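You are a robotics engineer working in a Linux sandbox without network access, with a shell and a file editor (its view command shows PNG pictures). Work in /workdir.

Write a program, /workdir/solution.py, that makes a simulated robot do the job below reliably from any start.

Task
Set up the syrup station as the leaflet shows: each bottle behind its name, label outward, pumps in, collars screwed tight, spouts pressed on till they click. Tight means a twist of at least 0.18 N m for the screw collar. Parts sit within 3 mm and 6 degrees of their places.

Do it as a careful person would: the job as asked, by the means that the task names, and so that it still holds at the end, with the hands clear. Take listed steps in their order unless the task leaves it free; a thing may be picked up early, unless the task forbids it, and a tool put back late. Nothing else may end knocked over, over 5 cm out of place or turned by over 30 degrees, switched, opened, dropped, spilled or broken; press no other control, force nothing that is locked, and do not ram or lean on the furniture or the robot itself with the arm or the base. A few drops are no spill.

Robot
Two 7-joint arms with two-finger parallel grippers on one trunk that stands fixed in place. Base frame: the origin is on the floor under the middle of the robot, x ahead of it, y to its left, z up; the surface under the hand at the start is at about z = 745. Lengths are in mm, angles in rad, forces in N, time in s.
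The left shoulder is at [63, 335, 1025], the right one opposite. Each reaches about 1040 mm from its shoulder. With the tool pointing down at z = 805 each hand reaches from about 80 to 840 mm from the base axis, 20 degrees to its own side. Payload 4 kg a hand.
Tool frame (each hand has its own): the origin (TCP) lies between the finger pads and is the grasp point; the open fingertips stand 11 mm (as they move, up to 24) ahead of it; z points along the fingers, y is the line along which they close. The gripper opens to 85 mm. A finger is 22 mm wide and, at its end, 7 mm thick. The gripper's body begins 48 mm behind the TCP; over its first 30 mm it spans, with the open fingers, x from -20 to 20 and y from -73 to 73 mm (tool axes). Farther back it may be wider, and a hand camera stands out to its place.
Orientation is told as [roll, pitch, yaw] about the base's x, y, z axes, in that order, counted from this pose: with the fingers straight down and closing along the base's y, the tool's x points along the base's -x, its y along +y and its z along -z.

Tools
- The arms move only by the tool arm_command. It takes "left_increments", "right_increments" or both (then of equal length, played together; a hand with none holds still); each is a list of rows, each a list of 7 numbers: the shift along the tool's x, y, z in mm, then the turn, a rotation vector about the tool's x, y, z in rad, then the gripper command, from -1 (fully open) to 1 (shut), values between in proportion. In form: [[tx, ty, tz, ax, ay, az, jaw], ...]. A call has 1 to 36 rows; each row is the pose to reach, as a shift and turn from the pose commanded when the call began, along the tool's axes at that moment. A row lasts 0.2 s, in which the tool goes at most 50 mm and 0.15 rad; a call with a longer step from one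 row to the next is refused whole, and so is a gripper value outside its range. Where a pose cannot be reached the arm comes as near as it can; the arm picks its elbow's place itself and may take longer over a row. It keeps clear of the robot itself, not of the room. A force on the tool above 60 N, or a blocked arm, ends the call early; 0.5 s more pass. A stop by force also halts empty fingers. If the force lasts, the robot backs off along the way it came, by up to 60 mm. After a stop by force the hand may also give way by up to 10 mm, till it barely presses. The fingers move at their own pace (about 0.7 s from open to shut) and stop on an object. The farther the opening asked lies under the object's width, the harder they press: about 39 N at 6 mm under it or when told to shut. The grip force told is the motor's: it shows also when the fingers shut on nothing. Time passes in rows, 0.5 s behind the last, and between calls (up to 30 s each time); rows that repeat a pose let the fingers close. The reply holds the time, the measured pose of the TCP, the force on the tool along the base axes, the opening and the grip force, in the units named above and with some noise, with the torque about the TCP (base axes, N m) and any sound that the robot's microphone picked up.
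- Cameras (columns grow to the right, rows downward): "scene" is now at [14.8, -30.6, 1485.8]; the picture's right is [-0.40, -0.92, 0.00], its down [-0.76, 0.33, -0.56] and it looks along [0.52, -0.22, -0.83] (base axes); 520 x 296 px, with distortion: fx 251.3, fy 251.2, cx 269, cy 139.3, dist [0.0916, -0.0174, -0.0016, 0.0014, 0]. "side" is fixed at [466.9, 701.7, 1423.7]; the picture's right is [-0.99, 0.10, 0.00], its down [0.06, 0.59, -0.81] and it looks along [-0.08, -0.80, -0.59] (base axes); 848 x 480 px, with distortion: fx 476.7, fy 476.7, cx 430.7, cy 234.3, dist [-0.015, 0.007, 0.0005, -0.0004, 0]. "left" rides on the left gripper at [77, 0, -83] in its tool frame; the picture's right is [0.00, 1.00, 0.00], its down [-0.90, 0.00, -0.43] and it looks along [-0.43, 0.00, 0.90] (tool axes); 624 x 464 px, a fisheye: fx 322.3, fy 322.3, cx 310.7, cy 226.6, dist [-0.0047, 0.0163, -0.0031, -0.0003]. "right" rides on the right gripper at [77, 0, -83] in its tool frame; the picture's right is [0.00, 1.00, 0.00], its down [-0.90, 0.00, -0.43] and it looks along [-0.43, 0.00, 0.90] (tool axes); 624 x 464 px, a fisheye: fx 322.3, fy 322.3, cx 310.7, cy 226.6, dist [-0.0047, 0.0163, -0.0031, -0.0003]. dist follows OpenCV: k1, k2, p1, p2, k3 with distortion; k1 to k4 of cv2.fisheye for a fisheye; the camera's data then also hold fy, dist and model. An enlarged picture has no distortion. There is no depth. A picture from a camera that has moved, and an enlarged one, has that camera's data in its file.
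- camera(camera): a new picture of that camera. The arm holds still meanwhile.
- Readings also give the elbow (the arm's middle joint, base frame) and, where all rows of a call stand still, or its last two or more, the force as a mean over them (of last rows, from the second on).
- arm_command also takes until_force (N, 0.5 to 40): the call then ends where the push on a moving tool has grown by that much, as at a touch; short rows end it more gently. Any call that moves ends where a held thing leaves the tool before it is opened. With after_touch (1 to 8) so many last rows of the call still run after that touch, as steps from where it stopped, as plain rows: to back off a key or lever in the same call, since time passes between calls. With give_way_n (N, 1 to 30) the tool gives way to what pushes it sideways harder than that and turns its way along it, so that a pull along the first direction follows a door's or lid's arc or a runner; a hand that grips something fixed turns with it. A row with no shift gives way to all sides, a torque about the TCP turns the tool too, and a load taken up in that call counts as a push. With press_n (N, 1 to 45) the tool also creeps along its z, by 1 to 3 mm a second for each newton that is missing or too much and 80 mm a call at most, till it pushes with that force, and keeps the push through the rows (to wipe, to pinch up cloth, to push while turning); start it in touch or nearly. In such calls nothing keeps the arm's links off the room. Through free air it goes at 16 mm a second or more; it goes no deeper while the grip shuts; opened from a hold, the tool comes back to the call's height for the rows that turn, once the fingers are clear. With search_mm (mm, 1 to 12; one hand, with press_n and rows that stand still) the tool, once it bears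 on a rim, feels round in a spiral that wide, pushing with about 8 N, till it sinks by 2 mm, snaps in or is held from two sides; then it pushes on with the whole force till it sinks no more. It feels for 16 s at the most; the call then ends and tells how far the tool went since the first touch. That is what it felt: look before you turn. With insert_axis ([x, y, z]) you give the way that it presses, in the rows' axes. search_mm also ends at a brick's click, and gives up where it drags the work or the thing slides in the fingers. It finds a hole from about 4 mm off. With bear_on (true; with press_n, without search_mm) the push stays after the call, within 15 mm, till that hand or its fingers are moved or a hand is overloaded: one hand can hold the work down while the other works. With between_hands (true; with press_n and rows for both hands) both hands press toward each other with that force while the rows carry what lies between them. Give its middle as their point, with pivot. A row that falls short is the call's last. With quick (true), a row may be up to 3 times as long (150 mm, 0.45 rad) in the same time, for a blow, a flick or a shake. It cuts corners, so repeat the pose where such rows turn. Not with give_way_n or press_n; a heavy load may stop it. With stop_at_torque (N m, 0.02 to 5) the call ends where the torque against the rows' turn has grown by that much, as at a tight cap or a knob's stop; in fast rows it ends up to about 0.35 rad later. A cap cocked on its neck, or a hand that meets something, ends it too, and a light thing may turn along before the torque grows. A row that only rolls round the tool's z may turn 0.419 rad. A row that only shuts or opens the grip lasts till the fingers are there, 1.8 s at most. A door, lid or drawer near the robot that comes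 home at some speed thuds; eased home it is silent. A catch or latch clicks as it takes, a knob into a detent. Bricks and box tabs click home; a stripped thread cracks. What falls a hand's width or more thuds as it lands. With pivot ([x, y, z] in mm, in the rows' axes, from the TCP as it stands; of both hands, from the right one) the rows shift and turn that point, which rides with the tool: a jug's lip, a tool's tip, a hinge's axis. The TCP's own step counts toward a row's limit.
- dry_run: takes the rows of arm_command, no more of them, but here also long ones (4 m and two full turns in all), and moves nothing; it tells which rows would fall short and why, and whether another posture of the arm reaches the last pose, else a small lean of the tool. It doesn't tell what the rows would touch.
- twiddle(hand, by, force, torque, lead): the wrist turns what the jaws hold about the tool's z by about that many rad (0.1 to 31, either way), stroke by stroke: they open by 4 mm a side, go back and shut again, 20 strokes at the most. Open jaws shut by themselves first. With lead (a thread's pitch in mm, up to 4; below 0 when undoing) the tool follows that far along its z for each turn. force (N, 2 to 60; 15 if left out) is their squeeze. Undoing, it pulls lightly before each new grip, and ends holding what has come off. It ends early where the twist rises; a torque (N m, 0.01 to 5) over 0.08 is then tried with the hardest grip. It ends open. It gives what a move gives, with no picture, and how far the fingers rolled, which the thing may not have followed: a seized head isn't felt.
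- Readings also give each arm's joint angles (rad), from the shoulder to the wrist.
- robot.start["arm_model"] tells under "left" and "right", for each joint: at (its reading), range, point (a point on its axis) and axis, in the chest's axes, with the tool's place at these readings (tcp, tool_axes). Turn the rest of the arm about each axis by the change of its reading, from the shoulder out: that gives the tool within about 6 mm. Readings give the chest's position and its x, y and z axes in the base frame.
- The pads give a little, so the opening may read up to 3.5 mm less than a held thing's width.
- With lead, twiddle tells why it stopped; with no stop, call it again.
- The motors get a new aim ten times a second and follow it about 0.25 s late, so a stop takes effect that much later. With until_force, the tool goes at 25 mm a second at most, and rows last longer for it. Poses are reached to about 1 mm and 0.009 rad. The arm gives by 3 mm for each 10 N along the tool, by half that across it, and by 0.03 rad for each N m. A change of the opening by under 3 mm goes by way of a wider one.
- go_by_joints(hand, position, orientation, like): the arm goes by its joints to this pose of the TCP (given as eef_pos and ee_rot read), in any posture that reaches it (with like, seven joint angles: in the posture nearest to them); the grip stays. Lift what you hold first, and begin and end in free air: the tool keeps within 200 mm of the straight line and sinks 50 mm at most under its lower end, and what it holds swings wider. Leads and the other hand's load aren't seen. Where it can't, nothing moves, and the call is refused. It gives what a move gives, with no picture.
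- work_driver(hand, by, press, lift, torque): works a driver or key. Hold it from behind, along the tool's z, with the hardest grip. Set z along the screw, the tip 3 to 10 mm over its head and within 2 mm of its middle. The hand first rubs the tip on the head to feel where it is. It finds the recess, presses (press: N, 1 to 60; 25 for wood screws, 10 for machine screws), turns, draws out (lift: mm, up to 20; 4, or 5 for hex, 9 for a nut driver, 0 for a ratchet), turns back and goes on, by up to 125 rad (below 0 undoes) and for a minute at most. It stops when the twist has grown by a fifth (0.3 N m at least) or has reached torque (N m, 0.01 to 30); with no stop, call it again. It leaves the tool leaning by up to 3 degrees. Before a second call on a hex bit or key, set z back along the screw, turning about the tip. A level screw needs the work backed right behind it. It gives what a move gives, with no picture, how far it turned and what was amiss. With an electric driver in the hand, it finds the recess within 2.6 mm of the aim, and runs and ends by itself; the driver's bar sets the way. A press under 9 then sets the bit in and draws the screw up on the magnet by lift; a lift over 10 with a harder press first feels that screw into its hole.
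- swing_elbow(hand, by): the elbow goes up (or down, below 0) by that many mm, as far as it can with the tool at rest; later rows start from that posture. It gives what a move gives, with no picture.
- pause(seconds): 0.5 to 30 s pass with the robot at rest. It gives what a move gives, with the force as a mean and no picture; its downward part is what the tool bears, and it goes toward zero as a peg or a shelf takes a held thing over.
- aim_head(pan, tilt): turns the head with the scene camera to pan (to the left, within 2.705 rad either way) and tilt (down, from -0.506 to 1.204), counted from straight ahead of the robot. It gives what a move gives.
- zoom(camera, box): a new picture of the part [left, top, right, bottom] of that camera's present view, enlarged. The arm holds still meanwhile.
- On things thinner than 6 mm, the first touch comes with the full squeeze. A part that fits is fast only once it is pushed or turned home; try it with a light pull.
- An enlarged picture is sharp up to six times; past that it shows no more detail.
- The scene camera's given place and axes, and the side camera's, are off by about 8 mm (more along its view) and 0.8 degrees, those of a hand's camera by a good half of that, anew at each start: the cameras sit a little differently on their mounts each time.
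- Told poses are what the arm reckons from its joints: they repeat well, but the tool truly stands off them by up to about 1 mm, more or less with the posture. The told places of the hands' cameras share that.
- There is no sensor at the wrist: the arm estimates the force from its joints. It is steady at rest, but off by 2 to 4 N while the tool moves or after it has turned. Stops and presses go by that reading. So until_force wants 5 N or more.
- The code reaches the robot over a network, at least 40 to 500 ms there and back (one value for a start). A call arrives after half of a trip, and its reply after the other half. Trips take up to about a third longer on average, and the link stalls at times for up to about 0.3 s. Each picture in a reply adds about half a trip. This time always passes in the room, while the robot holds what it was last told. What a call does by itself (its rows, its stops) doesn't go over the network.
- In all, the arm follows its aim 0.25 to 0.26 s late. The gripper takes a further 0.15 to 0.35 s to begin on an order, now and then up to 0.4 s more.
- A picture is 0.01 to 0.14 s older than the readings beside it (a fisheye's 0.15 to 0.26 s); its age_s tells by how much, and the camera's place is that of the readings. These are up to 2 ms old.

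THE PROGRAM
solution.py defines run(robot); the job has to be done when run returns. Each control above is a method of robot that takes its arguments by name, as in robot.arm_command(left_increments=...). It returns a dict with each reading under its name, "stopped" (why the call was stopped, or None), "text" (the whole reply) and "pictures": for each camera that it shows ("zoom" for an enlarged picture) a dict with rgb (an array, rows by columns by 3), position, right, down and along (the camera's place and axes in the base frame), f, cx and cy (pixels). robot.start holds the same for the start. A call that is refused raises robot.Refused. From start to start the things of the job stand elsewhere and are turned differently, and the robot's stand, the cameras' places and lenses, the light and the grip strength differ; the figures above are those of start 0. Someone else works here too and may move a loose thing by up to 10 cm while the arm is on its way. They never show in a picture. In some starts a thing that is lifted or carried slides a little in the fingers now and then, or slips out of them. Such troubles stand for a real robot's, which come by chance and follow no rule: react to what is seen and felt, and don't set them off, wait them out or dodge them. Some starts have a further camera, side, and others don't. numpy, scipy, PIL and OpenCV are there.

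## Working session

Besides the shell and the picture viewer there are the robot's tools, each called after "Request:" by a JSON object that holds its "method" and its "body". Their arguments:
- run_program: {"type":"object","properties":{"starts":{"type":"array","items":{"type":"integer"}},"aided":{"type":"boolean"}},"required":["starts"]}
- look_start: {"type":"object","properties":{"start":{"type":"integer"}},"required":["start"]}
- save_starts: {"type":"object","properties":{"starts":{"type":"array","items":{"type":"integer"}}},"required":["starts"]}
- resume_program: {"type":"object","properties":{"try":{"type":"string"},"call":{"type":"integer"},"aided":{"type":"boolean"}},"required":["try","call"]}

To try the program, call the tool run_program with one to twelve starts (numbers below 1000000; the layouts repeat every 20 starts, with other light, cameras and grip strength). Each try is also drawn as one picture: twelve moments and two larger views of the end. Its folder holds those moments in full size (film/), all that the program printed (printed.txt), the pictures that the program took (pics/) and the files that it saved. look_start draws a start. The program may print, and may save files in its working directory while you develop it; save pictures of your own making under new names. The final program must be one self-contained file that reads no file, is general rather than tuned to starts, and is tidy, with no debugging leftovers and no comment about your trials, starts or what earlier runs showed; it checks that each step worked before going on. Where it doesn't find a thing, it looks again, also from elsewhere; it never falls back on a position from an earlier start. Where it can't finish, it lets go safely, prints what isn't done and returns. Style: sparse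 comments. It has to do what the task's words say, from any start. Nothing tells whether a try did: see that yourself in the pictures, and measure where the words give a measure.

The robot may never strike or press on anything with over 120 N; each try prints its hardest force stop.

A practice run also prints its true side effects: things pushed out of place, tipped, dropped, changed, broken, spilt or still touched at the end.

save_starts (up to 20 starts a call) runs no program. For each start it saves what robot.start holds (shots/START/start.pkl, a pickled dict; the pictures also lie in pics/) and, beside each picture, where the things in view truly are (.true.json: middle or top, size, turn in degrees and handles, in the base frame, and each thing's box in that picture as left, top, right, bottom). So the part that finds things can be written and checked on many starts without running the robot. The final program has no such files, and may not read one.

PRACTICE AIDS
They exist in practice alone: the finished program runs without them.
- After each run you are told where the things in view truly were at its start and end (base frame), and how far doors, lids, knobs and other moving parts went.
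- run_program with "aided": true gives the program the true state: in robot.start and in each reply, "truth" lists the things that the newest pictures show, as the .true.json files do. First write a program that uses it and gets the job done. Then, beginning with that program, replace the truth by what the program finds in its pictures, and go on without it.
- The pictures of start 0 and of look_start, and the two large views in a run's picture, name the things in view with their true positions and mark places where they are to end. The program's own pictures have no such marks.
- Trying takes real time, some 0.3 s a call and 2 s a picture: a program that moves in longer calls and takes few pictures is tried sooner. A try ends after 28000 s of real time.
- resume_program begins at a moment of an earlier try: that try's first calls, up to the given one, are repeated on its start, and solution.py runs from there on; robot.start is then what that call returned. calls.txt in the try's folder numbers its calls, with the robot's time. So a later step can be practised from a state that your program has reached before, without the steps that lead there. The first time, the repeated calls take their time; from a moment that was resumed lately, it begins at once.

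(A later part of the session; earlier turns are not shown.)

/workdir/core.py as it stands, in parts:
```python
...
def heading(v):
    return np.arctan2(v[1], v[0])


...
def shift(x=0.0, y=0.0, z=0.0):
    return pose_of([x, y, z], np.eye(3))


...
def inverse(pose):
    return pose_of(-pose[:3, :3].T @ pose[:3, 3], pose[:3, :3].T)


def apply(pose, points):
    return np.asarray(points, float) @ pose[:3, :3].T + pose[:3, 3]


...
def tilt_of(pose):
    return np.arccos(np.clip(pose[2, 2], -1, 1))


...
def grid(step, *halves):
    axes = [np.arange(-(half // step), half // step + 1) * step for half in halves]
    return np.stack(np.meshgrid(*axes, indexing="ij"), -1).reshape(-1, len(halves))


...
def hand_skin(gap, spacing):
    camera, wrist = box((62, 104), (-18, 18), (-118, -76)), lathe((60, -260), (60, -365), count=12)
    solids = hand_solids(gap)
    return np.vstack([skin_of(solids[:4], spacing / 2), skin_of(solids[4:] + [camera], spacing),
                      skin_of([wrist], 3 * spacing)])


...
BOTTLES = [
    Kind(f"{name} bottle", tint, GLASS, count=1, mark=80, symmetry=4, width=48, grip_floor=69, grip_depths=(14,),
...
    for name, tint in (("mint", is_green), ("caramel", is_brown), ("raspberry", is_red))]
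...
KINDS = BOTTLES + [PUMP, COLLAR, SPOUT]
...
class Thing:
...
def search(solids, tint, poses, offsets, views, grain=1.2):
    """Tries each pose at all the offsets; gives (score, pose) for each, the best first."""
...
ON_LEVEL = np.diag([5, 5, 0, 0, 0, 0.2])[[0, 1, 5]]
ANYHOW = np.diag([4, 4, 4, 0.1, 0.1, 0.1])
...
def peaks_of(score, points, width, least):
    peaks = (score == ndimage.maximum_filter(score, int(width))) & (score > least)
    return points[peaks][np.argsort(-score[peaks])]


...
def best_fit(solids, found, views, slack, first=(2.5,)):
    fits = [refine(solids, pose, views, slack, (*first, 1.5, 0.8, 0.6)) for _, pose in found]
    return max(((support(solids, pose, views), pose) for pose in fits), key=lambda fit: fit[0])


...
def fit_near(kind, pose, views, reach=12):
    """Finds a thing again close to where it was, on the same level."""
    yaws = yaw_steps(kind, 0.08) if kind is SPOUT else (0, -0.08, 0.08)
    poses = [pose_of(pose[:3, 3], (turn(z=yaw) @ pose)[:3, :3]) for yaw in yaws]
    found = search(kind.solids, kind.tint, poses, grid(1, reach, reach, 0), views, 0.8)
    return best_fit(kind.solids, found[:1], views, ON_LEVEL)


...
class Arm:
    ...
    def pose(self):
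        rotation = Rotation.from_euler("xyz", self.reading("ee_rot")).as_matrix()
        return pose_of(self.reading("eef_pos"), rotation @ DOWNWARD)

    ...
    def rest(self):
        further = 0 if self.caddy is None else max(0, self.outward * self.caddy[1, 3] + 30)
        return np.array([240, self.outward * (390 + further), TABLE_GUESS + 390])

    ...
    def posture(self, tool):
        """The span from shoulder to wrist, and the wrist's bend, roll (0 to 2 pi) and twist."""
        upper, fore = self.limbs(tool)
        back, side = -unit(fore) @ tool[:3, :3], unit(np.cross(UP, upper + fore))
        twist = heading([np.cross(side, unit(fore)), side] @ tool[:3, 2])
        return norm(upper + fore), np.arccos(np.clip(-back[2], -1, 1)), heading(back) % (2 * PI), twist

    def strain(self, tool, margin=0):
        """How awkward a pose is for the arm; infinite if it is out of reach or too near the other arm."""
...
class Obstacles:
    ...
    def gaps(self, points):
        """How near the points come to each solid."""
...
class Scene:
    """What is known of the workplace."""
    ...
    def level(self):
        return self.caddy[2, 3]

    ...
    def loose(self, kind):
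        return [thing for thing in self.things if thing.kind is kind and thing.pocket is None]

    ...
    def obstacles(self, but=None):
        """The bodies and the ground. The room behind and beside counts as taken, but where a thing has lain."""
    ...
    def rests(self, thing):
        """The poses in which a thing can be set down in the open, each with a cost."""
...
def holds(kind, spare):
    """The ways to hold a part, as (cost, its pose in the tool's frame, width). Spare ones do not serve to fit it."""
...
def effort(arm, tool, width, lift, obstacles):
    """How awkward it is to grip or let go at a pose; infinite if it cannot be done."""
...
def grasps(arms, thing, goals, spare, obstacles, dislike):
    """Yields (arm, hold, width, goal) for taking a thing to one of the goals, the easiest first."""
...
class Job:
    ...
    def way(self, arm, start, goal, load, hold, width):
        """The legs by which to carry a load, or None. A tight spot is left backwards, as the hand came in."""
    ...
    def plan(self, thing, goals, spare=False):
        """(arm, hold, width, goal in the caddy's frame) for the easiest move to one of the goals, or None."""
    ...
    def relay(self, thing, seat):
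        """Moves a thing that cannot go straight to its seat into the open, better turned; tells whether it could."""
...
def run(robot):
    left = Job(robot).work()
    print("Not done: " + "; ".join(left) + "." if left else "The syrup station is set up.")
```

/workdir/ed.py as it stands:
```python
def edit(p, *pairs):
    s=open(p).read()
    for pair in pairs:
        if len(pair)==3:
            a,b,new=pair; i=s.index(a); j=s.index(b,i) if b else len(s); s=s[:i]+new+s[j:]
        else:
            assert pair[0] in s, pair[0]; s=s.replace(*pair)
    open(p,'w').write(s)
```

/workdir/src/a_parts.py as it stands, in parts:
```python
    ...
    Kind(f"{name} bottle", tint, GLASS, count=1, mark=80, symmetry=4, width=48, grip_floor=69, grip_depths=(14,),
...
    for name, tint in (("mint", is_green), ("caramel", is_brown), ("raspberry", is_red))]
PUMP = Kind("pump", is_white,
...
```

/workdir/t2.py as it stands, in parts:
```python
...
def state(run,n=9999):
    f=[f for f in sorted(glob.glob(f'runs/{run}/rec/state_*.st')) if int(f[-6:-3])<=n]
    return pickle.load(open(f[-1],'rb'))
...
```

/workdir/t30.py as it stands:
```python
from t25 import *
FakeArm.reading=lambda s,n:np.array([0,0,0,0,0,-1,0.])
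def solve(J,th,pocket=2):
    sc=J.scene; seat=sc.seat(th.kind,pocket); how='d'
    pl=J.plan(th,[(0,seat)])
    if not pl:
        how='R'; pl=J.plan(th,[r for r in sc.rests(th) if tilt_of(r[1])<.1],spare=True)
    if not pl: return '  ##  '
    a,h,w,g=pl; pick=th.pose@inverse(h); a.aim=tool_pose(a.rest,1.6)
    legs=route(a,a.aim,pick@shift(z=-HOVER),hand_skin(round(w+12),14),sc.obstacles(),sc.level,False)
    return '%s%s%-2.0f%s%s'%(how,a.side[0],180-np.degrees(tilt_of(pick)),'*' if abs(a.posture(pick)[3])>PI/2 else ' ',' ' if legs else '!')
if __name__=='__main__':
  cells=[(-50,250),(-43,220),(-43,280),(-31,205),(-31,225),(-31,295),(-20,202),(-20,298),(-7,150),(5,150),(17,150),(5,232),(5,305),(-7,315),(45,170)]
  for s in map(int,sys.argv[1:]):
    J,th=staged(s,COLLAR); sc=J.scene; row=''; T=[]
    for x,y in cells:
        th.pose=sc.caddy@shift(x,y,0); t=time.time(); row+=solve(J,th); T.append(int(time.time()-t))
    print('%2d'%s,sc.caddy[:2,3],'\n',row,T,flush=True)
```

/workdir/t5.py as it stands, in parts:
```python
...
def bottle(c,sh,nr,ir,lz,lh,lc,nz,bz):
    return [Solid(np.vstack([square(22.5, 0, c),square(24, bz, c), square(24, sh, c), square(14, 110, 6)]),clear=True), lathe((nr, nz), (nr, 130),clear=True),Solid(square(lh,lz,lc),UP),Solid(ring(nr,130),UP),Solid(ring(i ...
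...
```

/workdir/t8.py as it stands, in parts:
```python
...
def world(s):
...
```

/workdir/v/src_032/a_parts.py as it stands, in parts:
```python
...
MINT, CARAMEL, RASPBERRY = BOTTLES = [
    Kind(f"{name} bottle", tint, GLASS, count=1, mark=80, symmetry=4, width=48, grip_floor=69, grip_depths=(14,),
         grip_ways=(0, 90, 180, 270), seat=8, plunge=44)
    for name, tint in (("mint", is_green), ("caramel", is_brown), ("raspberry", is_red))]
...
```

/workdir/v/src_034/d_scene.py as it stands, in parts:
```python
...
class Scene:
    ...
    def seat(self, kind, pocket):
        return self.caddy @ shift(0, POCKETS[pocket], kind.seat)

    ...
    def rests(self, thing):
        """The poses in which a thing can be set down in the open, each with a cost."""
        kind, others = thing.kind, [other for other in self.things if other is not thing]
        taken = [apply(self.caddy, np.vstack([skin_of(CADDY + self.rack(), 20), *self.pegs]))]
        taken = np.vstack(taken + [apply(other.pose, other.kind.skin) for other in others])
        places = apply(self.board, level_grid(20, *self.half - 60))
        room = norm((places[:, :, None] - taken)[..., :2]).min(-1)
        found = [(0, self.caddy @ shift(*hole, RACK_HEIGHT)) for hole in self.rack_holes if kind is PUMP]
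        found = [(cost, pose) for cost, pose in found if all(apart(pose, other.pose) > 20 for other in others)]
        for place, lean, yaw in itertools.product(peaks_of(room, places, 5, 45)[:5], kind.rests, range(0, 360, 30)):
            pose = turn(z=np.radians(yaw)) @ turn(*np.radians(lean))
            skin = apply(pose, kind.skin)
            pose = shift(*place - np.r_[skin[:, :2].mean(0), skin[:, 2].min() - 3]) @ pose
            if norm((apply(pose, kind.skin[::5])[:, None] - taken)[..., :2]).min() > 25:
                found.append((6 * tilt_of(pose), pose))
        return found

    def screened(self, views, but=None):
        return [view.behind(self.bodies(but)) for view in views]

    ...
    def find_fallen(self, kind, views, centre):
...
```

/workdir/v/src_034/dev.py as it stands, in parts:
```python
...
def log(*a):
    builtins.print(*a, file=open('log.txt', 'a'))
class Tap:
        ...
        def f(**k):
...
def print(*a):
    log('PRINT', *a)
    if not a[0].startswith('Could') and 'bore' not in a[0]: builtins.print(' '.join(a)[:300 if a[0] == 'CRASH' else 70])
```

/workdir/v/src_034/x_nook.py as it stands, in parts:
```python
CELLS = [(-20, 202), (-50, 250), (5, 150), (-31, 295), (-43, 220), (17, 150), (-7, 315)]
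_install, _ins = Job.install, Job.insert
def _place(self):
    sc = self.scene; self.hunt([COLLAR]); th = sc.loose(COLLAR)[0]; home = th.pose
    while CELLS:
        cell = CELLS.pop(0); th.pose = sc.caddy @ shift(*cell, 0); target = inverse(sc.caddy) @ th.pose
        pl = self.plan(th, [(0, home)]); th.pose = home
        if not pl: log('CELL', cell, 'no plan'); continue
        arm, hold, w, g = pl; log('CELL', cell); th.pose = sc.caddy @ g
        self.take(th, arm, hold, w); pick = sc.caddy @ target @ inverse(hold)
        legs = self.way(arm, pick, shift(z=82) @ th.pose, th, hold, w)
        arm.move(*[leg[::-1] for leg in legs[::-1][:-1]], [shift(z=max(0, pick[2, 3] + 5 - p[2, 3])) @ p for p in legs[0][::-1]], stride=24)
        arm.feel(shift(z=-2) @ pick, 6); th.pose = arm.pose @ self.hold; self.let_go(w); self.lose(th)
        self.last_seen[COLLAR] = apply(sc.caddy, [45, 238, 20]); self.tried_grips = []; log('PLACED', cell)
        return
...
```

```bash
cd /workdir && python - <<'E'
from ed import edit
edit('src/c_find.py',
('''    """Finds a thing again close to where it was, on the same level."""''','''    """Finds a thing again close to where it was; on the same level, unless it is a fallen bottle."""'''),
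('''    found = search(kind.solids, kind.tint, poses, grid(1, reach, reach, 0), views, 0.8)
    return best_fit(kind.solids, found[:1], views, ON_LEVEL)''',
'''    if fallen := kind in BOTTLES and tilt_of(pose) > 0.5:
        poses = [shift(z=z) @ pose for pose in poses for z in (-4, 0, 4)]
    found = search(kind.solids, kind.tint, poses, grid(1, reach, reach, 0), views, 0.8)
    return best_fit(kind.solids, found[:1 + 3 * fallen], views, ANYHOW if fallen else ON_LEVEL)'''))
E
./mk; cat > t47.py <<'E'
from t30 import *
import core
def job_at(run,n):
    st=state(run,n); J=world(int(run.split('start')[1])%20); J.scene=sc=Scene(*st['scene']); sc.rack_holes=st['holes']; sc.pegs=st['pegs']
    sc.things=[Thing(KINDS[k],p,pk,l,t) for k,p,pk,l,t in st['things']]
    return J
if __name__=='__main__':
  J=job_at('036_start172',999); sc=J.scene; th=sc.loose(MINT)[0]; print(th.pose.round(2)[:3]); ob=sc.obstacles(th)
  R=sc.rests(th); print(len(R),{tuple(p[:2,3].round(-1)) for c,p in R})
  n=0
  for a,h,w,g in itertools.islice(grasps(J.arms,th,R,True,ob,J.dislike),14):
    t=time.time(); pk,pl=th.pose@inverse(h),g@inverse(h)
    print(a.side,'pick %.0f@%.0f'%(180-np.degrees(tilt_of(pk)),np.degrees(heading(pk[:3,2]))),'place %.0f@%.0f'%(180-np.degrees(tilt_of(pl)),np.degrees(heading(pl[:3,2]))),g[:2,3].round(),np.round(a.posture(pk),1),np.round(a.posture(pl),1),bool(J.way(a,pk,shift(z=44)@g,th,h,w)),'%.0fs'%(time.time()-t))
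E
timeout 300 python t47.py | sed 's/np.float64//g'; sed -n '/injected topple/,$p' runs/036_start172/log.txt | grep -E 'relay|found' | cut -c1-140
```

```text
1732 core.py
[[ -0.01   0.87  -0.49 587.94]
 [ -0.    -0.49  -0.87 270.58]
 [ -1.    -0.01   0.01 781.5 ]]
24 {((410.0), (300.0)), ((410.0), (-60.0))}
     found#136 cara [464.6 309.6 757.4]/0 err [-0.4 -0.4  0.4] yaw -179.4 tilt 0
     found#138 mint [587.6 270.4 781.5]/90 err [ 0.6 -0.1  0.8] yaw -50.2 tilt 90
#172-172 t368 relay (mint[588. 271. 781.] [525.2  25.3 765.4]/0) -> False cpu 0.8
     found#186 mint [587.5 270.6 782.3]/90 err [ 0.6 -0.   0.9] yaw 112.1 tilt 90
#193-193 t449 relay (mint[587. 271. 782.] [525.2  25.3 765.4]/0) -> False cpu 0.8
```

```bash
cd /workdir && cat > t48.py <<'E'
from t47 import *
J=job_at('036_start172',999); sc=J.scene; th=sc.loose(MINT)[0]; ob=sc.obstacles(th); R=sc.rests(th)
for c,h,w in holds(MINT,True):
    pk=th.pose@inverse(h); ln=180-np.degrees(tilt_of(pk))
    if ln>75 or abs(pk[2,1])>.3: continue
    for a in J.arms:
        e=effort(a,pk,w,44,ob); P=[g@inverse(h) for _,g in R]
        if a.side=='left' or e<99: print(a.side[0],'%.0f@%.0f'%(ln,np.degrees(heading(pk[:3,2]))),'cam',int(pk[2,0]>0),'e %.1f st %.1f gap %.0f'%(e,a.strain(pk,12),ob.gaps(apply(pk,hand_skin(60,8))).min()),'| place %.0f'%(180-np.degrees(tilt_of(P[0]))),sum(a.strain(p,12)<2 for p in P),sum(effort(a,p,w,44,ob)<99 for p in P))
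E
python t48.py | grep -v 'place 1[1-9]'
```

```text
l 10@-122 cam 0 e 0.0 st 0.0 gap 11 | place 100 10 0
l 0@-170 cam 0 e 0.1 st 0.1 gap 13 | place 90 9 0
l 10@62 cam 1 e inf st 0.4 gap 1 | place 80 9 1
l 20@61 cam 1 e inf st 0.7 gap -15 | place 70 12 4
l 30@61 cam 1 e inf st 1.0 gap -18 | place 60 15 4
l 40@61 cam 1 e inf st 1.2 gap -22 | place 50 15 9
l 50@61 cam 1 e inf st 1.3 gap -19 | place 40 17 14
l 60@61 cam 1 e inf st 1.4 gap -19 | place 30 19 16
l 70@60 cam 1 e inf st 1.5 gap -21 | place 20 21 20
l 70@60 cam 0 e inf st 0.0 gap -32 | place 20 17 17
l 60@61 cam 0 e inf st 0.0 gap -23 | place 30 15 15
l 50@61 cam 0 e inf st 0.0 gap -19 | place 40 15 12
l 40@61 cam 0 e inf st 0.0 gap -22 | place 50 11 9
l 30@61 cam 0 e inf st 0.0 gap -18 | place 60 10 3
l 20@61 cam 0 e inf st 0.0 gap -16 | place 70 6 0
l 10@62 cam 0 e inf st 0.0 gap -16 | place 80 3 0
l 0@-170 cam 1 e inf st 0.0 gap -8 | place 90 4 1
l 10@-122 cam 1 e inf st 0.0 gap -3 | place 100 5 1
```

```bash
cd /workdir && python - <<'E'
from ed import edit
edit('src/a_parts.py',('''         grip_ways=(0, 90, 180, 270), seat=8, plunge=44, lies=((90, 0),))''','''         grip_ways=(0, 90, 180, 270), seat=8, plunge=44,
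         rests=((0, 0), (0, 90), (0, -90), (90, 0), (-90, 0)), lies=((90, 0),))'''))
edit('src/d_scene.py',('''        for place, lean, yaw in itertools.product(peaks_of(room, places, 5, 45)[:5], kind.rests, range(0, 360, 30)):''',
'''        leans = kind.rests[:1] if kind in BOTTLES and tilt_of(thing.pose) < 1 else kind.rests
        for place, lean, yaw in itertools.product(peaks_of(room, places, 5, 45)[:5], leans, range(0, 360, 30)):'''))
E
./mk; cat > t49.py <<'E'
from t47 import *
J=job_at('036_start172',999); sc=J.scene; th=sc.loose(MINT)[0]; seat=sc.seat(MINT,1)
J.take=lambda *a:None
def pd(rest): th.pose=rest; print('  rest',rest[:3,3].round(),rest[:3,2].round(1),rest[:3,0].round(1))
J.put_down=pd
for k in range(3):
    t=time.time()
    if J.plan(th,[(0,seat)]): print('direct'); break
    print(J.relay(th,seat),'%.0fs'%(time.time()-t))
st=state('036_start173')
import re
for m in list(re.finditer(r'found#(\d+) mint \[(.*?)\]/(\d\d).*\n.*\n +near#(\d+) mint (\S+)',open('runs/036_start173/log.txt').read()))[:2]:
    V=[rec('036_start173',n,st)[1] for n in sorted(int(f[-7:-4]) for f in glob.glob('runs/036_start173/rec/*.pkl')) if n<=int(m[1])][-3:]
    J=job_at('036_start173',999); sc=J.scene; sc.things=[t for t in sc.things if t.kind is not MINT]; sc.find_fallen(MINT,V,np.array([500,100,777.]))
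    for th in sc.loose(MINT):
        d,v=rec('036_start173',int(m[4]),st); s,p=fit_near(MINT,th.pose,sc.screened([v],th)); print(m[5],'%.2f'%s,(p-th.pose)[:3,3].round(1),apply(p,[0,0,65]).round(1),np.degrees(tilt_of(p)).round())
E
timeout 400 python t49.py
```

```text
1734 core.py
  rest [382. 252. 784.] [0.5 0.9 0. ] [ 0.  0. -1.]
True 12s
  rest [413. -56. 760.] [0. 0. 1.] [-0.5 -0.9  0. ]
True 11s
direct
0.41 0.52 [-0.7 -0.7  1.8] [496.   97.2 785.6] 87.0
```

```bash
cd /workdir && python - <<'E'
from ed import edit
edit('src/x_nook.py',('CELLS = [(-20, 202), (-50, 250), (5, 150), (-31, 295), (-43, 220), (17, 150), (-7, 315)]','CELLS = [(-40, 210), (-33, 201), (-45, 213), (-40, 296)]'),
('pl = self.plan(th, [(0, home)]); th.pose = home','pl = self.plan(th, [(0, home)]) or self.plan(th, [(0, home)], True); th.pose = home'),
('legs = self.way(arm, pick, shift(z=82) @ th.pose, th, hold, w)','legs = self.way(arm, pick, shift(z=30) @ th.pose, th, hold, w)'))
E
./mk dev src/x_nook.py
```

```text
1734 core.py
```

Request:
{"method": "run_program", "body": {"starts": [181,187,180], "aided": true}}

```text
start 181: the program ran to its end; ended at 1441 s after 614 calls; force stops 0; side effects: none; picture: runs/037_start181/film.png
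truly, at the start (base frame, mm): caramel syrup bottle middle [499.0, 156.0, 822.0], turned 124.0 degrees; syrup pump middle [625.0, -320.0, 845.0], turned -90.0 degrees; mint syrup bottle middle [598.0, 72.0, 822.0], turned 151.0 degrees; syrup pump middle [625.0, -375.0, 845.0], turned -90.0 degrees; raspberry syrup bottle middle [465.0, 65.0, 822.0], turned -85.0 degrees; syrup pump middle [625.0, -430.0, 845.0], turned -90.0 degrees; screw collar middle [530.0, -295.0, 766.0], turned -90.0 degrees; pump spout middle [445.0, -295.0, 768.0], turned -90.0 degrees; screw collar middle [530.0, -363.0, 766.0], turned -90.0 degrees; pump spout middle [455.0, -382.0, 768.0], turned 83.0 degrees; screw collar middle [530.0, -431.0, 766.0], turned -90.0 degrees; pump spout middle [435.0, -443.0, 768.0], turned -128.0 degrees; syrup caddy middle [575.0, -125.0, 775.0], turned -90.0 degrees; teal parts board middle [535.0, -125.0, 814.0], turned -90.0 degrees
truly, at the end (base frame, mm): caramel syrup bottle middle [574.0, -44.0, 830.0], turned -90.0 degrees; syrup pump middle [575.0, -44.0, 857.0], turned -97.0 degrees; mint syrup bottle middle [576.0, -126.0, 830.0], turned -90.0 degrees; syrup pump middle [576.0, -126.0, 857.0], turned -75.0 degrees; raspberry syrup bottle middle [574.0, -206.0, 830.0], turned -90.0 degrees; syrup pump middle [574.0, -205.0, 857.0], turned -92.0 degrees; screw collar middle [574.0, -44.0, 897.0], turned -123.0 degrees; pump spout middle [445.0, -295.0, 768.0], turned -90.0 degrees; screw collar middle [576.0, -126.0, 897.0], turned -6.0 degrees; pump spout middle [455.0, -382.0, 768.0], turned 83.0 degrees; screw collar middle [574.0, -206.0, 897.0], turned 51.0 degrees; pump spout middle [435.0, -443.0, 768.0], turned -128.0 degrees
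LEFT []

start 187: the program ran to its end; ended at 1407 s after 555 calls; force stops 0; side effects: pressed on wallx- with the arm or base; picture: runs/037_start187/film.png
truly, at the start (base frame, mm): caramel syrup bottle middle [458.0, 145.0, 822.0], turned 34.0 degrees; syrup pump middle [575.0, -320.0, 845.0], turned -90.0 degrees; mint syrup bottle middle [560.0, 80.0, 822.0], turned -102.0 degrees; syrup pump middle [575.0, -375.0, 845.0], turned -90.0 degrees; raspberry syrup bottle middle [415.0, 65.0, 822.0], turned -85.0 degrees; syrup pump middle [575.0, -430.0, 845.0], turned -90.0 degrees; screw collar middle [480.0, -295.0, 766.0], turned -90.0 degrees; pump spout middle [395.0, -295.0, 768.0], turned -90.0 degrees; screw collar middle [480.0, -363.0, 766.0], turned -90.0 degrees; pump spout middle [408.0, -369.0, 768.0], turned 35.0 degrees; screw collar middle [480.0, -431.0, 766.0], turned -90.0 degrees; pump spout middle [395.0, -431.0, 768.0], turned -90.0 degrees; syrup caddy middle [525.0, -125.0, 775.0], turned -90.0 degrees; teal parts board middle [485.0, -125.0, 814.0], turned -90.0 degrees; syrup station leaflet middle [803.0, 145.0, 878.0], turned -99.0 degrees
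truly, at the end (base frame, mm): caramel syrup bottle middle [525.0, -45.0, 830.0], turned -90.0 degrees; syrup pump middle [525.0, -45.0, 857.0], turned -83.0 degrees; mint syrup bottle middle [524.0, -126.0, 830.0], turned -90.0 degrees; syrup pump middle [524.0, -126.0, 857.0], turned -85.0 degrees; raspberry syrup bottle middle [525.0, -205.0, 830.0], turned -90.0 degrees; syrup pump middle [525.0, -205.0, 857.0], turned -95.0 degrees; screw collar middle [525.0, -45.0, 897.0], turned -85.0 degrees; pump spout middle [395.0, -295.0, 768.0], turned -90.0 degrees; screw collar middle [524.0, -126.0, 897.0], turned -7.0 degrees; pump spout middle [408.0, -369.0, 768.0], turned 35.0 degrees; screw collar middle [525.0, -205.0, 897.0], turned 55.0 degrees; pump spout middle [395.0, -431.0, 768.0], turned -90.0 degrees
LEFT []

start 180: the program ran to its end; ended at 1133 s after 477 calls; force stops 0; side effects: none; picture: runs/037_start180/film.png
truly, at the start (base frame, mm): caramel syrup bottle middle [419.0, 132.0, 822.0], turned -170.0 degrees; syrup pump middle [525.0, -320.0, 845.0], turned -90.0 degrees; mint syrup bottle middle [510.0, 80.0, 822.0], turned -102.0 degrees; syrup pump middle [525.0, -375.0, 845.0], turned -90.0 degrees; raspberry syrup bottle middle [365.0, 65.0, 822.0], turned -85.0 degrees; syrup pump middle [525.0, -430.0, 845.0], turned -90.0 degrees; screw collar middle [430.0, -295.0, 766.0], turned -90.0 degrees; pump spout middle [345.0, -295.0, 768.0], turned -90.0 degrees; screw collar middle [430.0, -363.0, 766.0], turned -90.0 degrees; pump spout middle [345.0, -363.0, 768.0], turned -90.0 degrees; screw collar middle [430.0, -431.0, 766.0], turned -90.0 degrees; pump spout middle [345.0, -431.0, 768.0], turned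 -90.0 degrees; syrup station leaflet middle [717.0, 127.0, 878.0], turned -95.0 degrees; syrup caddy middle [475.0, -125.0, 775.0], turned -90.0 degrees; teal parts board middle [435.0, -125.0, 814.0], turned -90.0 degrees
truly, at the end (base frame, mm): caramel syrup bottle middle [474.0, -45.0, 830.0], turned -90.0 degrees; syrup pump middle [474.0, -45.0, 857.0], turned -87.0 degrees; mint syrup bottle middle [476.0, -125.0, 830.0], turned -90.0 degrees; syrup pump middle [476.0, -125.0, 857.0], turned -94.0 degrees; raspberry syrup bottle middle [474.0, -205.0, 830.0], turned -90.0 degrees; syrup pump middle [474.0, -205.0, 857.0], turned -52.0 degrees; screw collar middle [474.0, -45.0, 897.0], turned -71.0 degrees; pump spout middle [345.0, -295.0, 768.0], turned -90.0 degrees; screw collar middle [476.0, -125.0, 897.0], turned 69.0 degrees; pump spout middle [345.0, -363.0, 768.0], turned -90.0 degrees; screw collar middle [174.0, -117.0, 55.0], turned 66.0 degrees; pump spout middle [345.0, -431.0, 768.0], turned -90.0 degrees; teal parts board middle [435.0, -125.0, 814.0], turned -90.0 degrees; syrup caddy middle [475.0, -125.0, 775.0], turned -90.0 degrees
LEFT ['fit the collar of the raspberry bottle']
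```

```bash
cd /workdir; for s in 181 187 180; do echo "== $s"; grep -E 'CELL|PLACED|SETBACK|relay|put_down|END' runs/037_start$s/log.txt | grep -vE 'install|insert' | sed -E 's/ +/ /g; s/\[ ?[0-9.]+ -20[0-9.]+ 88[0-9.]+ ?\]\/0//' | cut -c1-105; done; python - <<'E'
import re
for s in (181,187,180):
    L=[l for l in open(f'/workdir/runs/037_start{s}/calls.log') if re.match(r'\d+ \w+ r .* el ',l)]
    E=sorted((eval(re.search(r' el (\[.*?\])',l)[1])[1],int(l.split()[0])) for l in L); print(s,E[:6],[l.split()[0] for l in open(f'/workdir/runs/037_start{s}/calls.log') if 'thud' in l or 'left the tool' in l])
E
```

```text
== 181
#59-67 t126 take (rasp[466. 65. 757.] r [ 0. 0. 90.1]/180 48) SETBACK a bottle has been moved
#107-112 t208 take (mint[598. 73. 758.] l [-14.7 0. 90.5]/170 48) SETBACK a bottle has been moved
#228-237 t429 take (coll[ 531. -294. 757.] r [ 0. 0. 24.8]/180 36) SETBACK the fingers did not close on t
CELL (-40, 210)
PLACED (-40, 210)
#316-325 t627 put_down ([ 550.7 -346.4 760.3]/0) cpu 1.4
#310-325 t627 relay (coll[ 550. -346. 757.] ) -> True cpu 39.1
#343-354 t678 put_down () cpu 3.0
CELL (-33, 201)
PLACED (-33, 201)
#403-414 t828 put_down () cpu 3.0
CELL (-45, 213)
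PLACED (-45, 213)
#445-445 t951 carry ([459.4 155.2 766.3]/0) SETBACK the collar could not be carried to its place
#445-448 t957 put_down ([459.4 155.2 760.3]/0) cpu 1.3
#438-448 t957 relay (coll[ 619. -339. 757.] ) -> True cpu 39.4
#470-470 t1035 carry ([459.4 155.2 766.3]/0) SETBACK the collar could not be carried to its place
#470-473 t1040 put_down ([459.4 155.2 760.3]/0) cpu 1.2
#462-473 t1040 relay (coll[ 619. -340. 757.] ) -> True cpu 38.0
#493-496 t1123 carry ([459.4 155.2 766.3]/0) SETBACK the right arm was stopped: out of reach
#493-500 t1130 put_down ([459.4 155.2 760.3]/0) SETBACK the right arm was stopped: out of reach
#486-500 t1130 relay (coll[ 517. -256. 756.] ) SETBACK the right arm was stopped: out of reach
#514-525 t1177 put_down () cpu 2.6
CELL (-40, 296)
PLACED (-40, 296)
#549-556 t1286 take (coll[ 614. -419. 758.] l [-3.5 0. 33.1]/135 36) SETBACK the fingers did not close on
#549-556 t1286 relay (coll[ 614. -419. 758.] ) SETBACK the fingers did not close on the collar
#578-588 t1392 put_down ([ 453.8 -185.3 760.5]/0) cpu 1.0
#570-588 t1392 relay (coll[ 450. -184. 758.] ) -> True cpu 33.2
END t 1441.0 calls 614 cpu 332.798139058 MB 338
== 187
CELL (-40, 210)
PLACED (-40, 210)
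#270-279 t598 put_down ([ 482.9 -346.9 760. ]/0) cpu 1.2
#263-279 t598 relay (coll[ 483. -347. 757.] ) -> True cpu 46.0
#296-307 t658 put_down () cpu 3.7
CELL (-33, 201)
#320-329 t730 carry ([408. 153.9 766. ]/0) SETBACK the right arm was stopped: out of reach
#320-332 t736 put_down () cpu 3.6
#350-361 t794 put_down () cpu 3.8
CELL (-45, 213)
PLACED (-45, 213)
#391-391 t914 carry ([408. 153.9 766. ]/0) SETBACK the collar could not be carried to its place
#391-394 t921 put_down ([408. 153.9 760. ]/0) cpu 1.2
#384-394 t921 relay (coll[ 567. -340. 757.] ) -> True cpu 47.1
#414-414 t1001 carry ([408. 153.9 766. ]/0) SETBACK the collar could not be carried to its place
#414-417 t1007 put_down ([408. 153.9 760. ]/0) cpu 1.2
#407-417 t1007 relay (coll[ 567. -340. 757.] ) -> True cpu 46.4
#438-455 t1133 put_down ([405.6 -86.3 760.5]/0) cpu 3.6
#430-455 t1133 relay (coll[405. -86. 757.] ) -> True cpu 47.4
#471-482 t1192 put_down () cpu 3.2
CELL (-40, 296)
PLACED (-40, 296)
#514-526 t1342 put_down ([545.2 154.2 760.5]/0) cpu 2.2
#507-526 t1342 relay (coll[545. 154. 756.] ) -> True cpu 43.3
END t 1406.6 calls 553 cpu 328.777688557 MB 335
== 180
#173-174 t347 carry ([ 474.5 -204.4 1029. ]/0) SETBACK the right arm was stopped: stopped in row 9 (right
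#174-176 t351 put_down () cpu 0.0
CELL (-40, 210)
PLACED (-40, 210)
#275-284 t604 put_down ([ 448.5 -386.4 760. ]/0) cpu 1.3
#268-284 t604 relay (coll[ 449. -386. 758.] ) -> True cpu 40.2
#297-308 t655 put_down () cpu 3.0
CELL (-33, 201)
PLACED (-33, 201)
#338-347 t785 put_down ([ 448.5 -386.4 760. ]/0) cpu 1.4
#331-347 t785 relay (coll[ 448. -386. 757.] ) -> True cpu 38.7
#364-375 t842 put_down () cpu 3.2
CELL (-45, 213)
PLACED (-45, 213)
#405-418 t984 put_down ([ 448.5 -386.4 760. ]/0) cpu 1.3
#398-418 t984 relay (coll[ 448. -385. 757.] ) -> True cpu 42.4
#432-444 t1039 put_down () cpu 2.8
CELL (-40, 296)
#459-460 t1107 carry ([359.9 155.2 766. ]/0) SETBACK the left arm was stopped: out of reach
#459-463 t1113 put_down () SETBACK the left arm was stopped: out of reach
#463-465 t1119 hunt ((coll)) SETBACK the left arm was stopped: out of reach
#465-467 t1121 hunt ((coll)) SETBACK the left arm was stopped: out of reach
#467-469 t1124 hunt ((coll)) SETBACK the left arm was stopped: out of reach
#469-471 t1126 hunt ((coll)) SETBACK the left arm was stopped: out of reach
#471-473 t1128 hunt ((coll)) SETBACK the left arm was stopped: out of reach
#473-475 t1131 hunt ((coll)) SETBACK the left arm was stopped: out of reach
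END t 1133.1 calls 477 cpu 202.535058749 MB 261
181 [(-720.0, 375), (-678.9, 488), (-676.0, 372), (-674.9, 371), (-672.1, 373), (-672.1, 374)] []
187 [(-739.9, 319), (-671.1, 318), (-548.0, 254), (-547.1, 253), (-538.9, 320), (-537.9, 250)] []
180 [(-718.9, 409), (-705.0, 415), (-705.0, 416), (-702.1, 417), (-699.0, 412), (-698.8, 413)] ['174', '463']
```

```bash
cd /workdir && ./cq 037_start187 316 332 30; echo; ./cq 037_start180 400 412 30; echo; ./cq 037_start180 453 467 50; echo; ./cq 037_start181 486 500 30
```

```text
316 a r [387, 147, 783] ln45@10 sp457 m 1.5 0.7 -2.5 q3-7 0.3 1.8 1.4 0.5 -2.5 g48 
317 a r [386, 147, 783] ln45@10 sp457 m 1.5 0.7 -2.5 q3-7 0.3 1.8 1.4 0.5 -2.5 g35 
318 a r [401, -299, 970] ln45@38 sp252 m -1.3 0.8 2.2 q3-7 1.2 2.5 1.2 0.5 -0.4 g35 
319 a r [506, -382, 926] ln45@50 sp388 m -1.1 0.9 2.3 q3-7 1.3 2.1 1.1 0.9 0.3 g35 ['the right upper arm leant on
320 s r [506, -384, 925] ln45@50 sp390 m -1.1 0.9 2.3 q3-7 2.4 2.1 -0.7 0.6 2.0 g35 ['right hand out of reach, app
321 a r [402, -340, 925] ln45@50 sp288 m -1.1 0.9 2.5 q3-7 2.3 2.4 -0.9 0.6 2.3 g35 ['hardest press of base, trunk
323 a r [402, -341, 1043] ln45@5 sp268 m -0.6 0.3 0.8 q3-7 2.6 2.5 -1.2 1.3 1.7 g35 ['hardest press of base, trunk
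324 s r [402, -340, 1043] ln45@5 sp268 m -0.6 0.3 0.8 q3-7 3.0 2.5 -1.0 0.6 1.3 g35 ['hardest press of base, trunk
326 a r [389, 151, 1044] ln45@5 sp536 m 0.9 1.0 -1.7 q3-7 2.3 1.6 -1.3 1.5 -0.1 g35 ['hardest press of base, trunk
327 s r [389, 151, 1044] ln45@5 sp536 m 0.9 1.0 -1.7 q3-7 2.3 1.6 -1.3 1.5 -0.1 g35 ['right hand out of reach, app
329 a r [388, 152, 835] ln45@5 sp481 m 1.3 0.8 -2.3 q3-7 2.5 1.8 -1.8 1.7 -0.3 g35 ["right hand out of reach, app
330 a r [388, 152, 835] ln45@5 sp481 m 1.3 0.8 -2.3 q3-7 2.5 1.8 -1.8 1.7 -0.3 g35 ["right hand out of reach, app
331 a r [388, 152, 835] ln45@4 sp483 m 1.2 0.8 -2.3 q3-7 2.5 1.8 -1.8 1.7 -0.3 g47 ['hardest press of base, trunk
332 a r [332, 148, 892] ln45@4 sp476 m 1.1 0.9 -2.2 q3-7 2.7 1.8 -1.7 1.9 -0.3 g47 ['hardest press of base, trunk

400 a r [453, -383, 989] ln45@35 sp331 m -1.1 0.9 -1.0 q3-7 -0.1 2.2 -1.1 0.9 -1.0 g48 
401 a r [453, -383, 838] ln45@35 sp277 m -1.7 0.8 -0.2 q3-7 -0.2 2.4 -1.7 0.7 -0.2 g48 
404 a r [497, -347, 782] ln45@26 sp262 m -2.4 0.9 0.1 q3-7 -0.1 2.5 -2.4 0.8 0.2 g48 
405 a r [497, -347, 783] ln45@26 sp262 m -2.4 0.9 0.1 q3-7 -0.1 2.5 -2.4 0.8 0.2 g36 
406 a r [446, -371, 845] ln45@26 sp232 m -2.1 0.8 -0.0 q3-7 -0.8 2.5 -2.7 0.4 0.6 g36 
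407 s r [446, -371, 845] ln45@26 sp232 m -2.1 0.8 -0.0 q3-7 -0.8 2.5 -2.7 0.4 0.6 g36 ['right hand out of reach, app
409 a r [434, -402, 806] ln45@50 sp329 m -1.3 0.8 -0.2 q3-7 -1.1 2.2 -2.3 -0.3 0.9 g36 
410 s r [435, -402, 807] ln45@50 sp329 m -1.3 0.8 -0.2 q3-7 -1.0 2.2 -3.1 -0.2 1.6 g36 ['right hand out of reach, app
412 a r [435, -403, 792] ln45@51 sp333 m -1.4 0.8 -0.2 q3-7 -1.0 2.2 -3.0 -0.2 1.5 g36 

453 g l [291, 122, 990] ln45@25 sp358 m 0.8 1.2 0.8 q3-7 0.0 2.2 0.8 1.2 0.8 g48 
454 a l [289, 122, 839] ln45@25 sp309 m 1.1 0.9 0.3 q3-7 0.1 2.3 1.1 0.8 0.3 g48 
457 a l [346, 146, 783] ln45@30 sp313 m 1.3 0.8 0.0 q3-7 0.2 2.3 1.3 0.6 0.1 g48 
458 a l [346, 146, 783] ln45@30 sp314 m 1.3 0.8 0.0 q3-7 0.2 2.3 1.3 0.6 0.1 g36 
459 a l [217, -69, 847] ln45@-2 sp403 m 1.1 0.9 0.6 q3-7 -0.2 2.0 1.2 1.0 0.5 g36 ["left hand out of reach, approached as far as the
460 a l [217, -69, 847] ln45@-2 sp404 m 1.1 0.9 0.6 q3-7 -0.2 2.0 1.2 1.0 0.5 g36 ["left hand out of reach, approached as far as the
461 a l [217, -70, 781] ln45@-2 sp403 m 1.2 0.9 0.4 q3-7 -0.2 2.0 1.3 1.0 0.3 g36 
462 a l [217, -70, 781] ln45@-2 sp403 m 1.2 0.9 0.4 q3-7 -0.2 2.0 1.3 1.0 0.3 g48 
463 a l [216, -70, 782] ln45@-2 sp403 m 1.2 0.9 0.4 q3-7 -0.2 2.0 1.3 1.0 0.3 g48 ["left hand out of reach, approached as far as the
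464 a l [217, -70, 884] ln45@-2 sp410 m 1.0 1.0 0.7 q3-7 -1.4 2.0 1.5 2.0 0.3 g48 ["left hand out of reach, approached as far as the
465 s l [216, -70, 883] ln45@-2 sp410 m 1.0 1.0 0.7 q3-7 -1.4 2.0 1.5 2.0 0.3 g48 ['left hand out of reach, approached as far as the
466 a l [216, -70, 883] ln45@-2 sp410 m 1.0 1.0 0.7 q3-7 -1.4 2.0 1.5 2.0 0.3 g48 ["left hand out of reach, approached as far as the
467 s l [216, -70, 883] ln45@-2 sp410 m 1.0 1.0 0.7 q3-7 -1.4 2.0 1.5 2.0 0.3 g48 ['left hand out of reach, approached as far as the

487 a r [521, -356, 1009] ln0@-3 sp544 m 0.0 1.3 0.8 q3-7 -0.3 1.5 0.1 1.3 0.7 g48 
488 a r [556, -395, 834] ln50@40 sp377 m -1.6 0.8 2.8 q3-7 -1.0 2.1 -0.3 0.1 1.7 g48 
489 s r [556, -395, 834] ln50@40 sp377 m -1.6 0.8 2.8 q3-7 -0.2 2.1 -1.5 0.7 2.7 g48 
492 a r [601, -353, 782] ln50@32 sp370 m -2.1 0.8 3.0 q3-7 -0.0 2.1 -2.1 0.8 3.0 g48 
493 a r [601, -353, 782] ln50@32 sp369 m -2.1 0.8 3.0 q3-7 -0.0 2.1 -2.1 0.8 3.0 g35 
494 a r [548, -386, 840] ln50@32 sp335 m -1.9 0.8 2.9 q3-7 -0.0 2.2 -1.8 0.8 2.9 g35 
496 a r [498, -267, 840] ln50@32 sp242 m -2.4 0.9 -3.1 q3-7 0.3 2.5 -2.3 1.0 3.1 g35 ['right hand out of reach, app
497 a r [498, -268, 782] ln50@32 sp246 m -2.5 1.1 -2.9 q3-7 0.5 2.5 -2.3 1.4 3.1 g35 
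498 a r [498, -267, 781] ln50@32 sp245 m -2.5 1.1 -2.9 q3-7 0.5 2.5 -2.3 1.4 3.1 g47 
499 a r [495, -269, 785] ln50@32 sp243 m -2.5 1.1 -2.9 q3-7 0.5 2.5 -2.3 1.4 3.1 g47 ['right hand out of reach, app
500 s r [495, -270, 785] ln50@32 sp243 m -2.5 1.1 -2.9 q3-7 0.5 2.5 -2.3 1.4 3.1 g47 ['right hand out of reach, app
```

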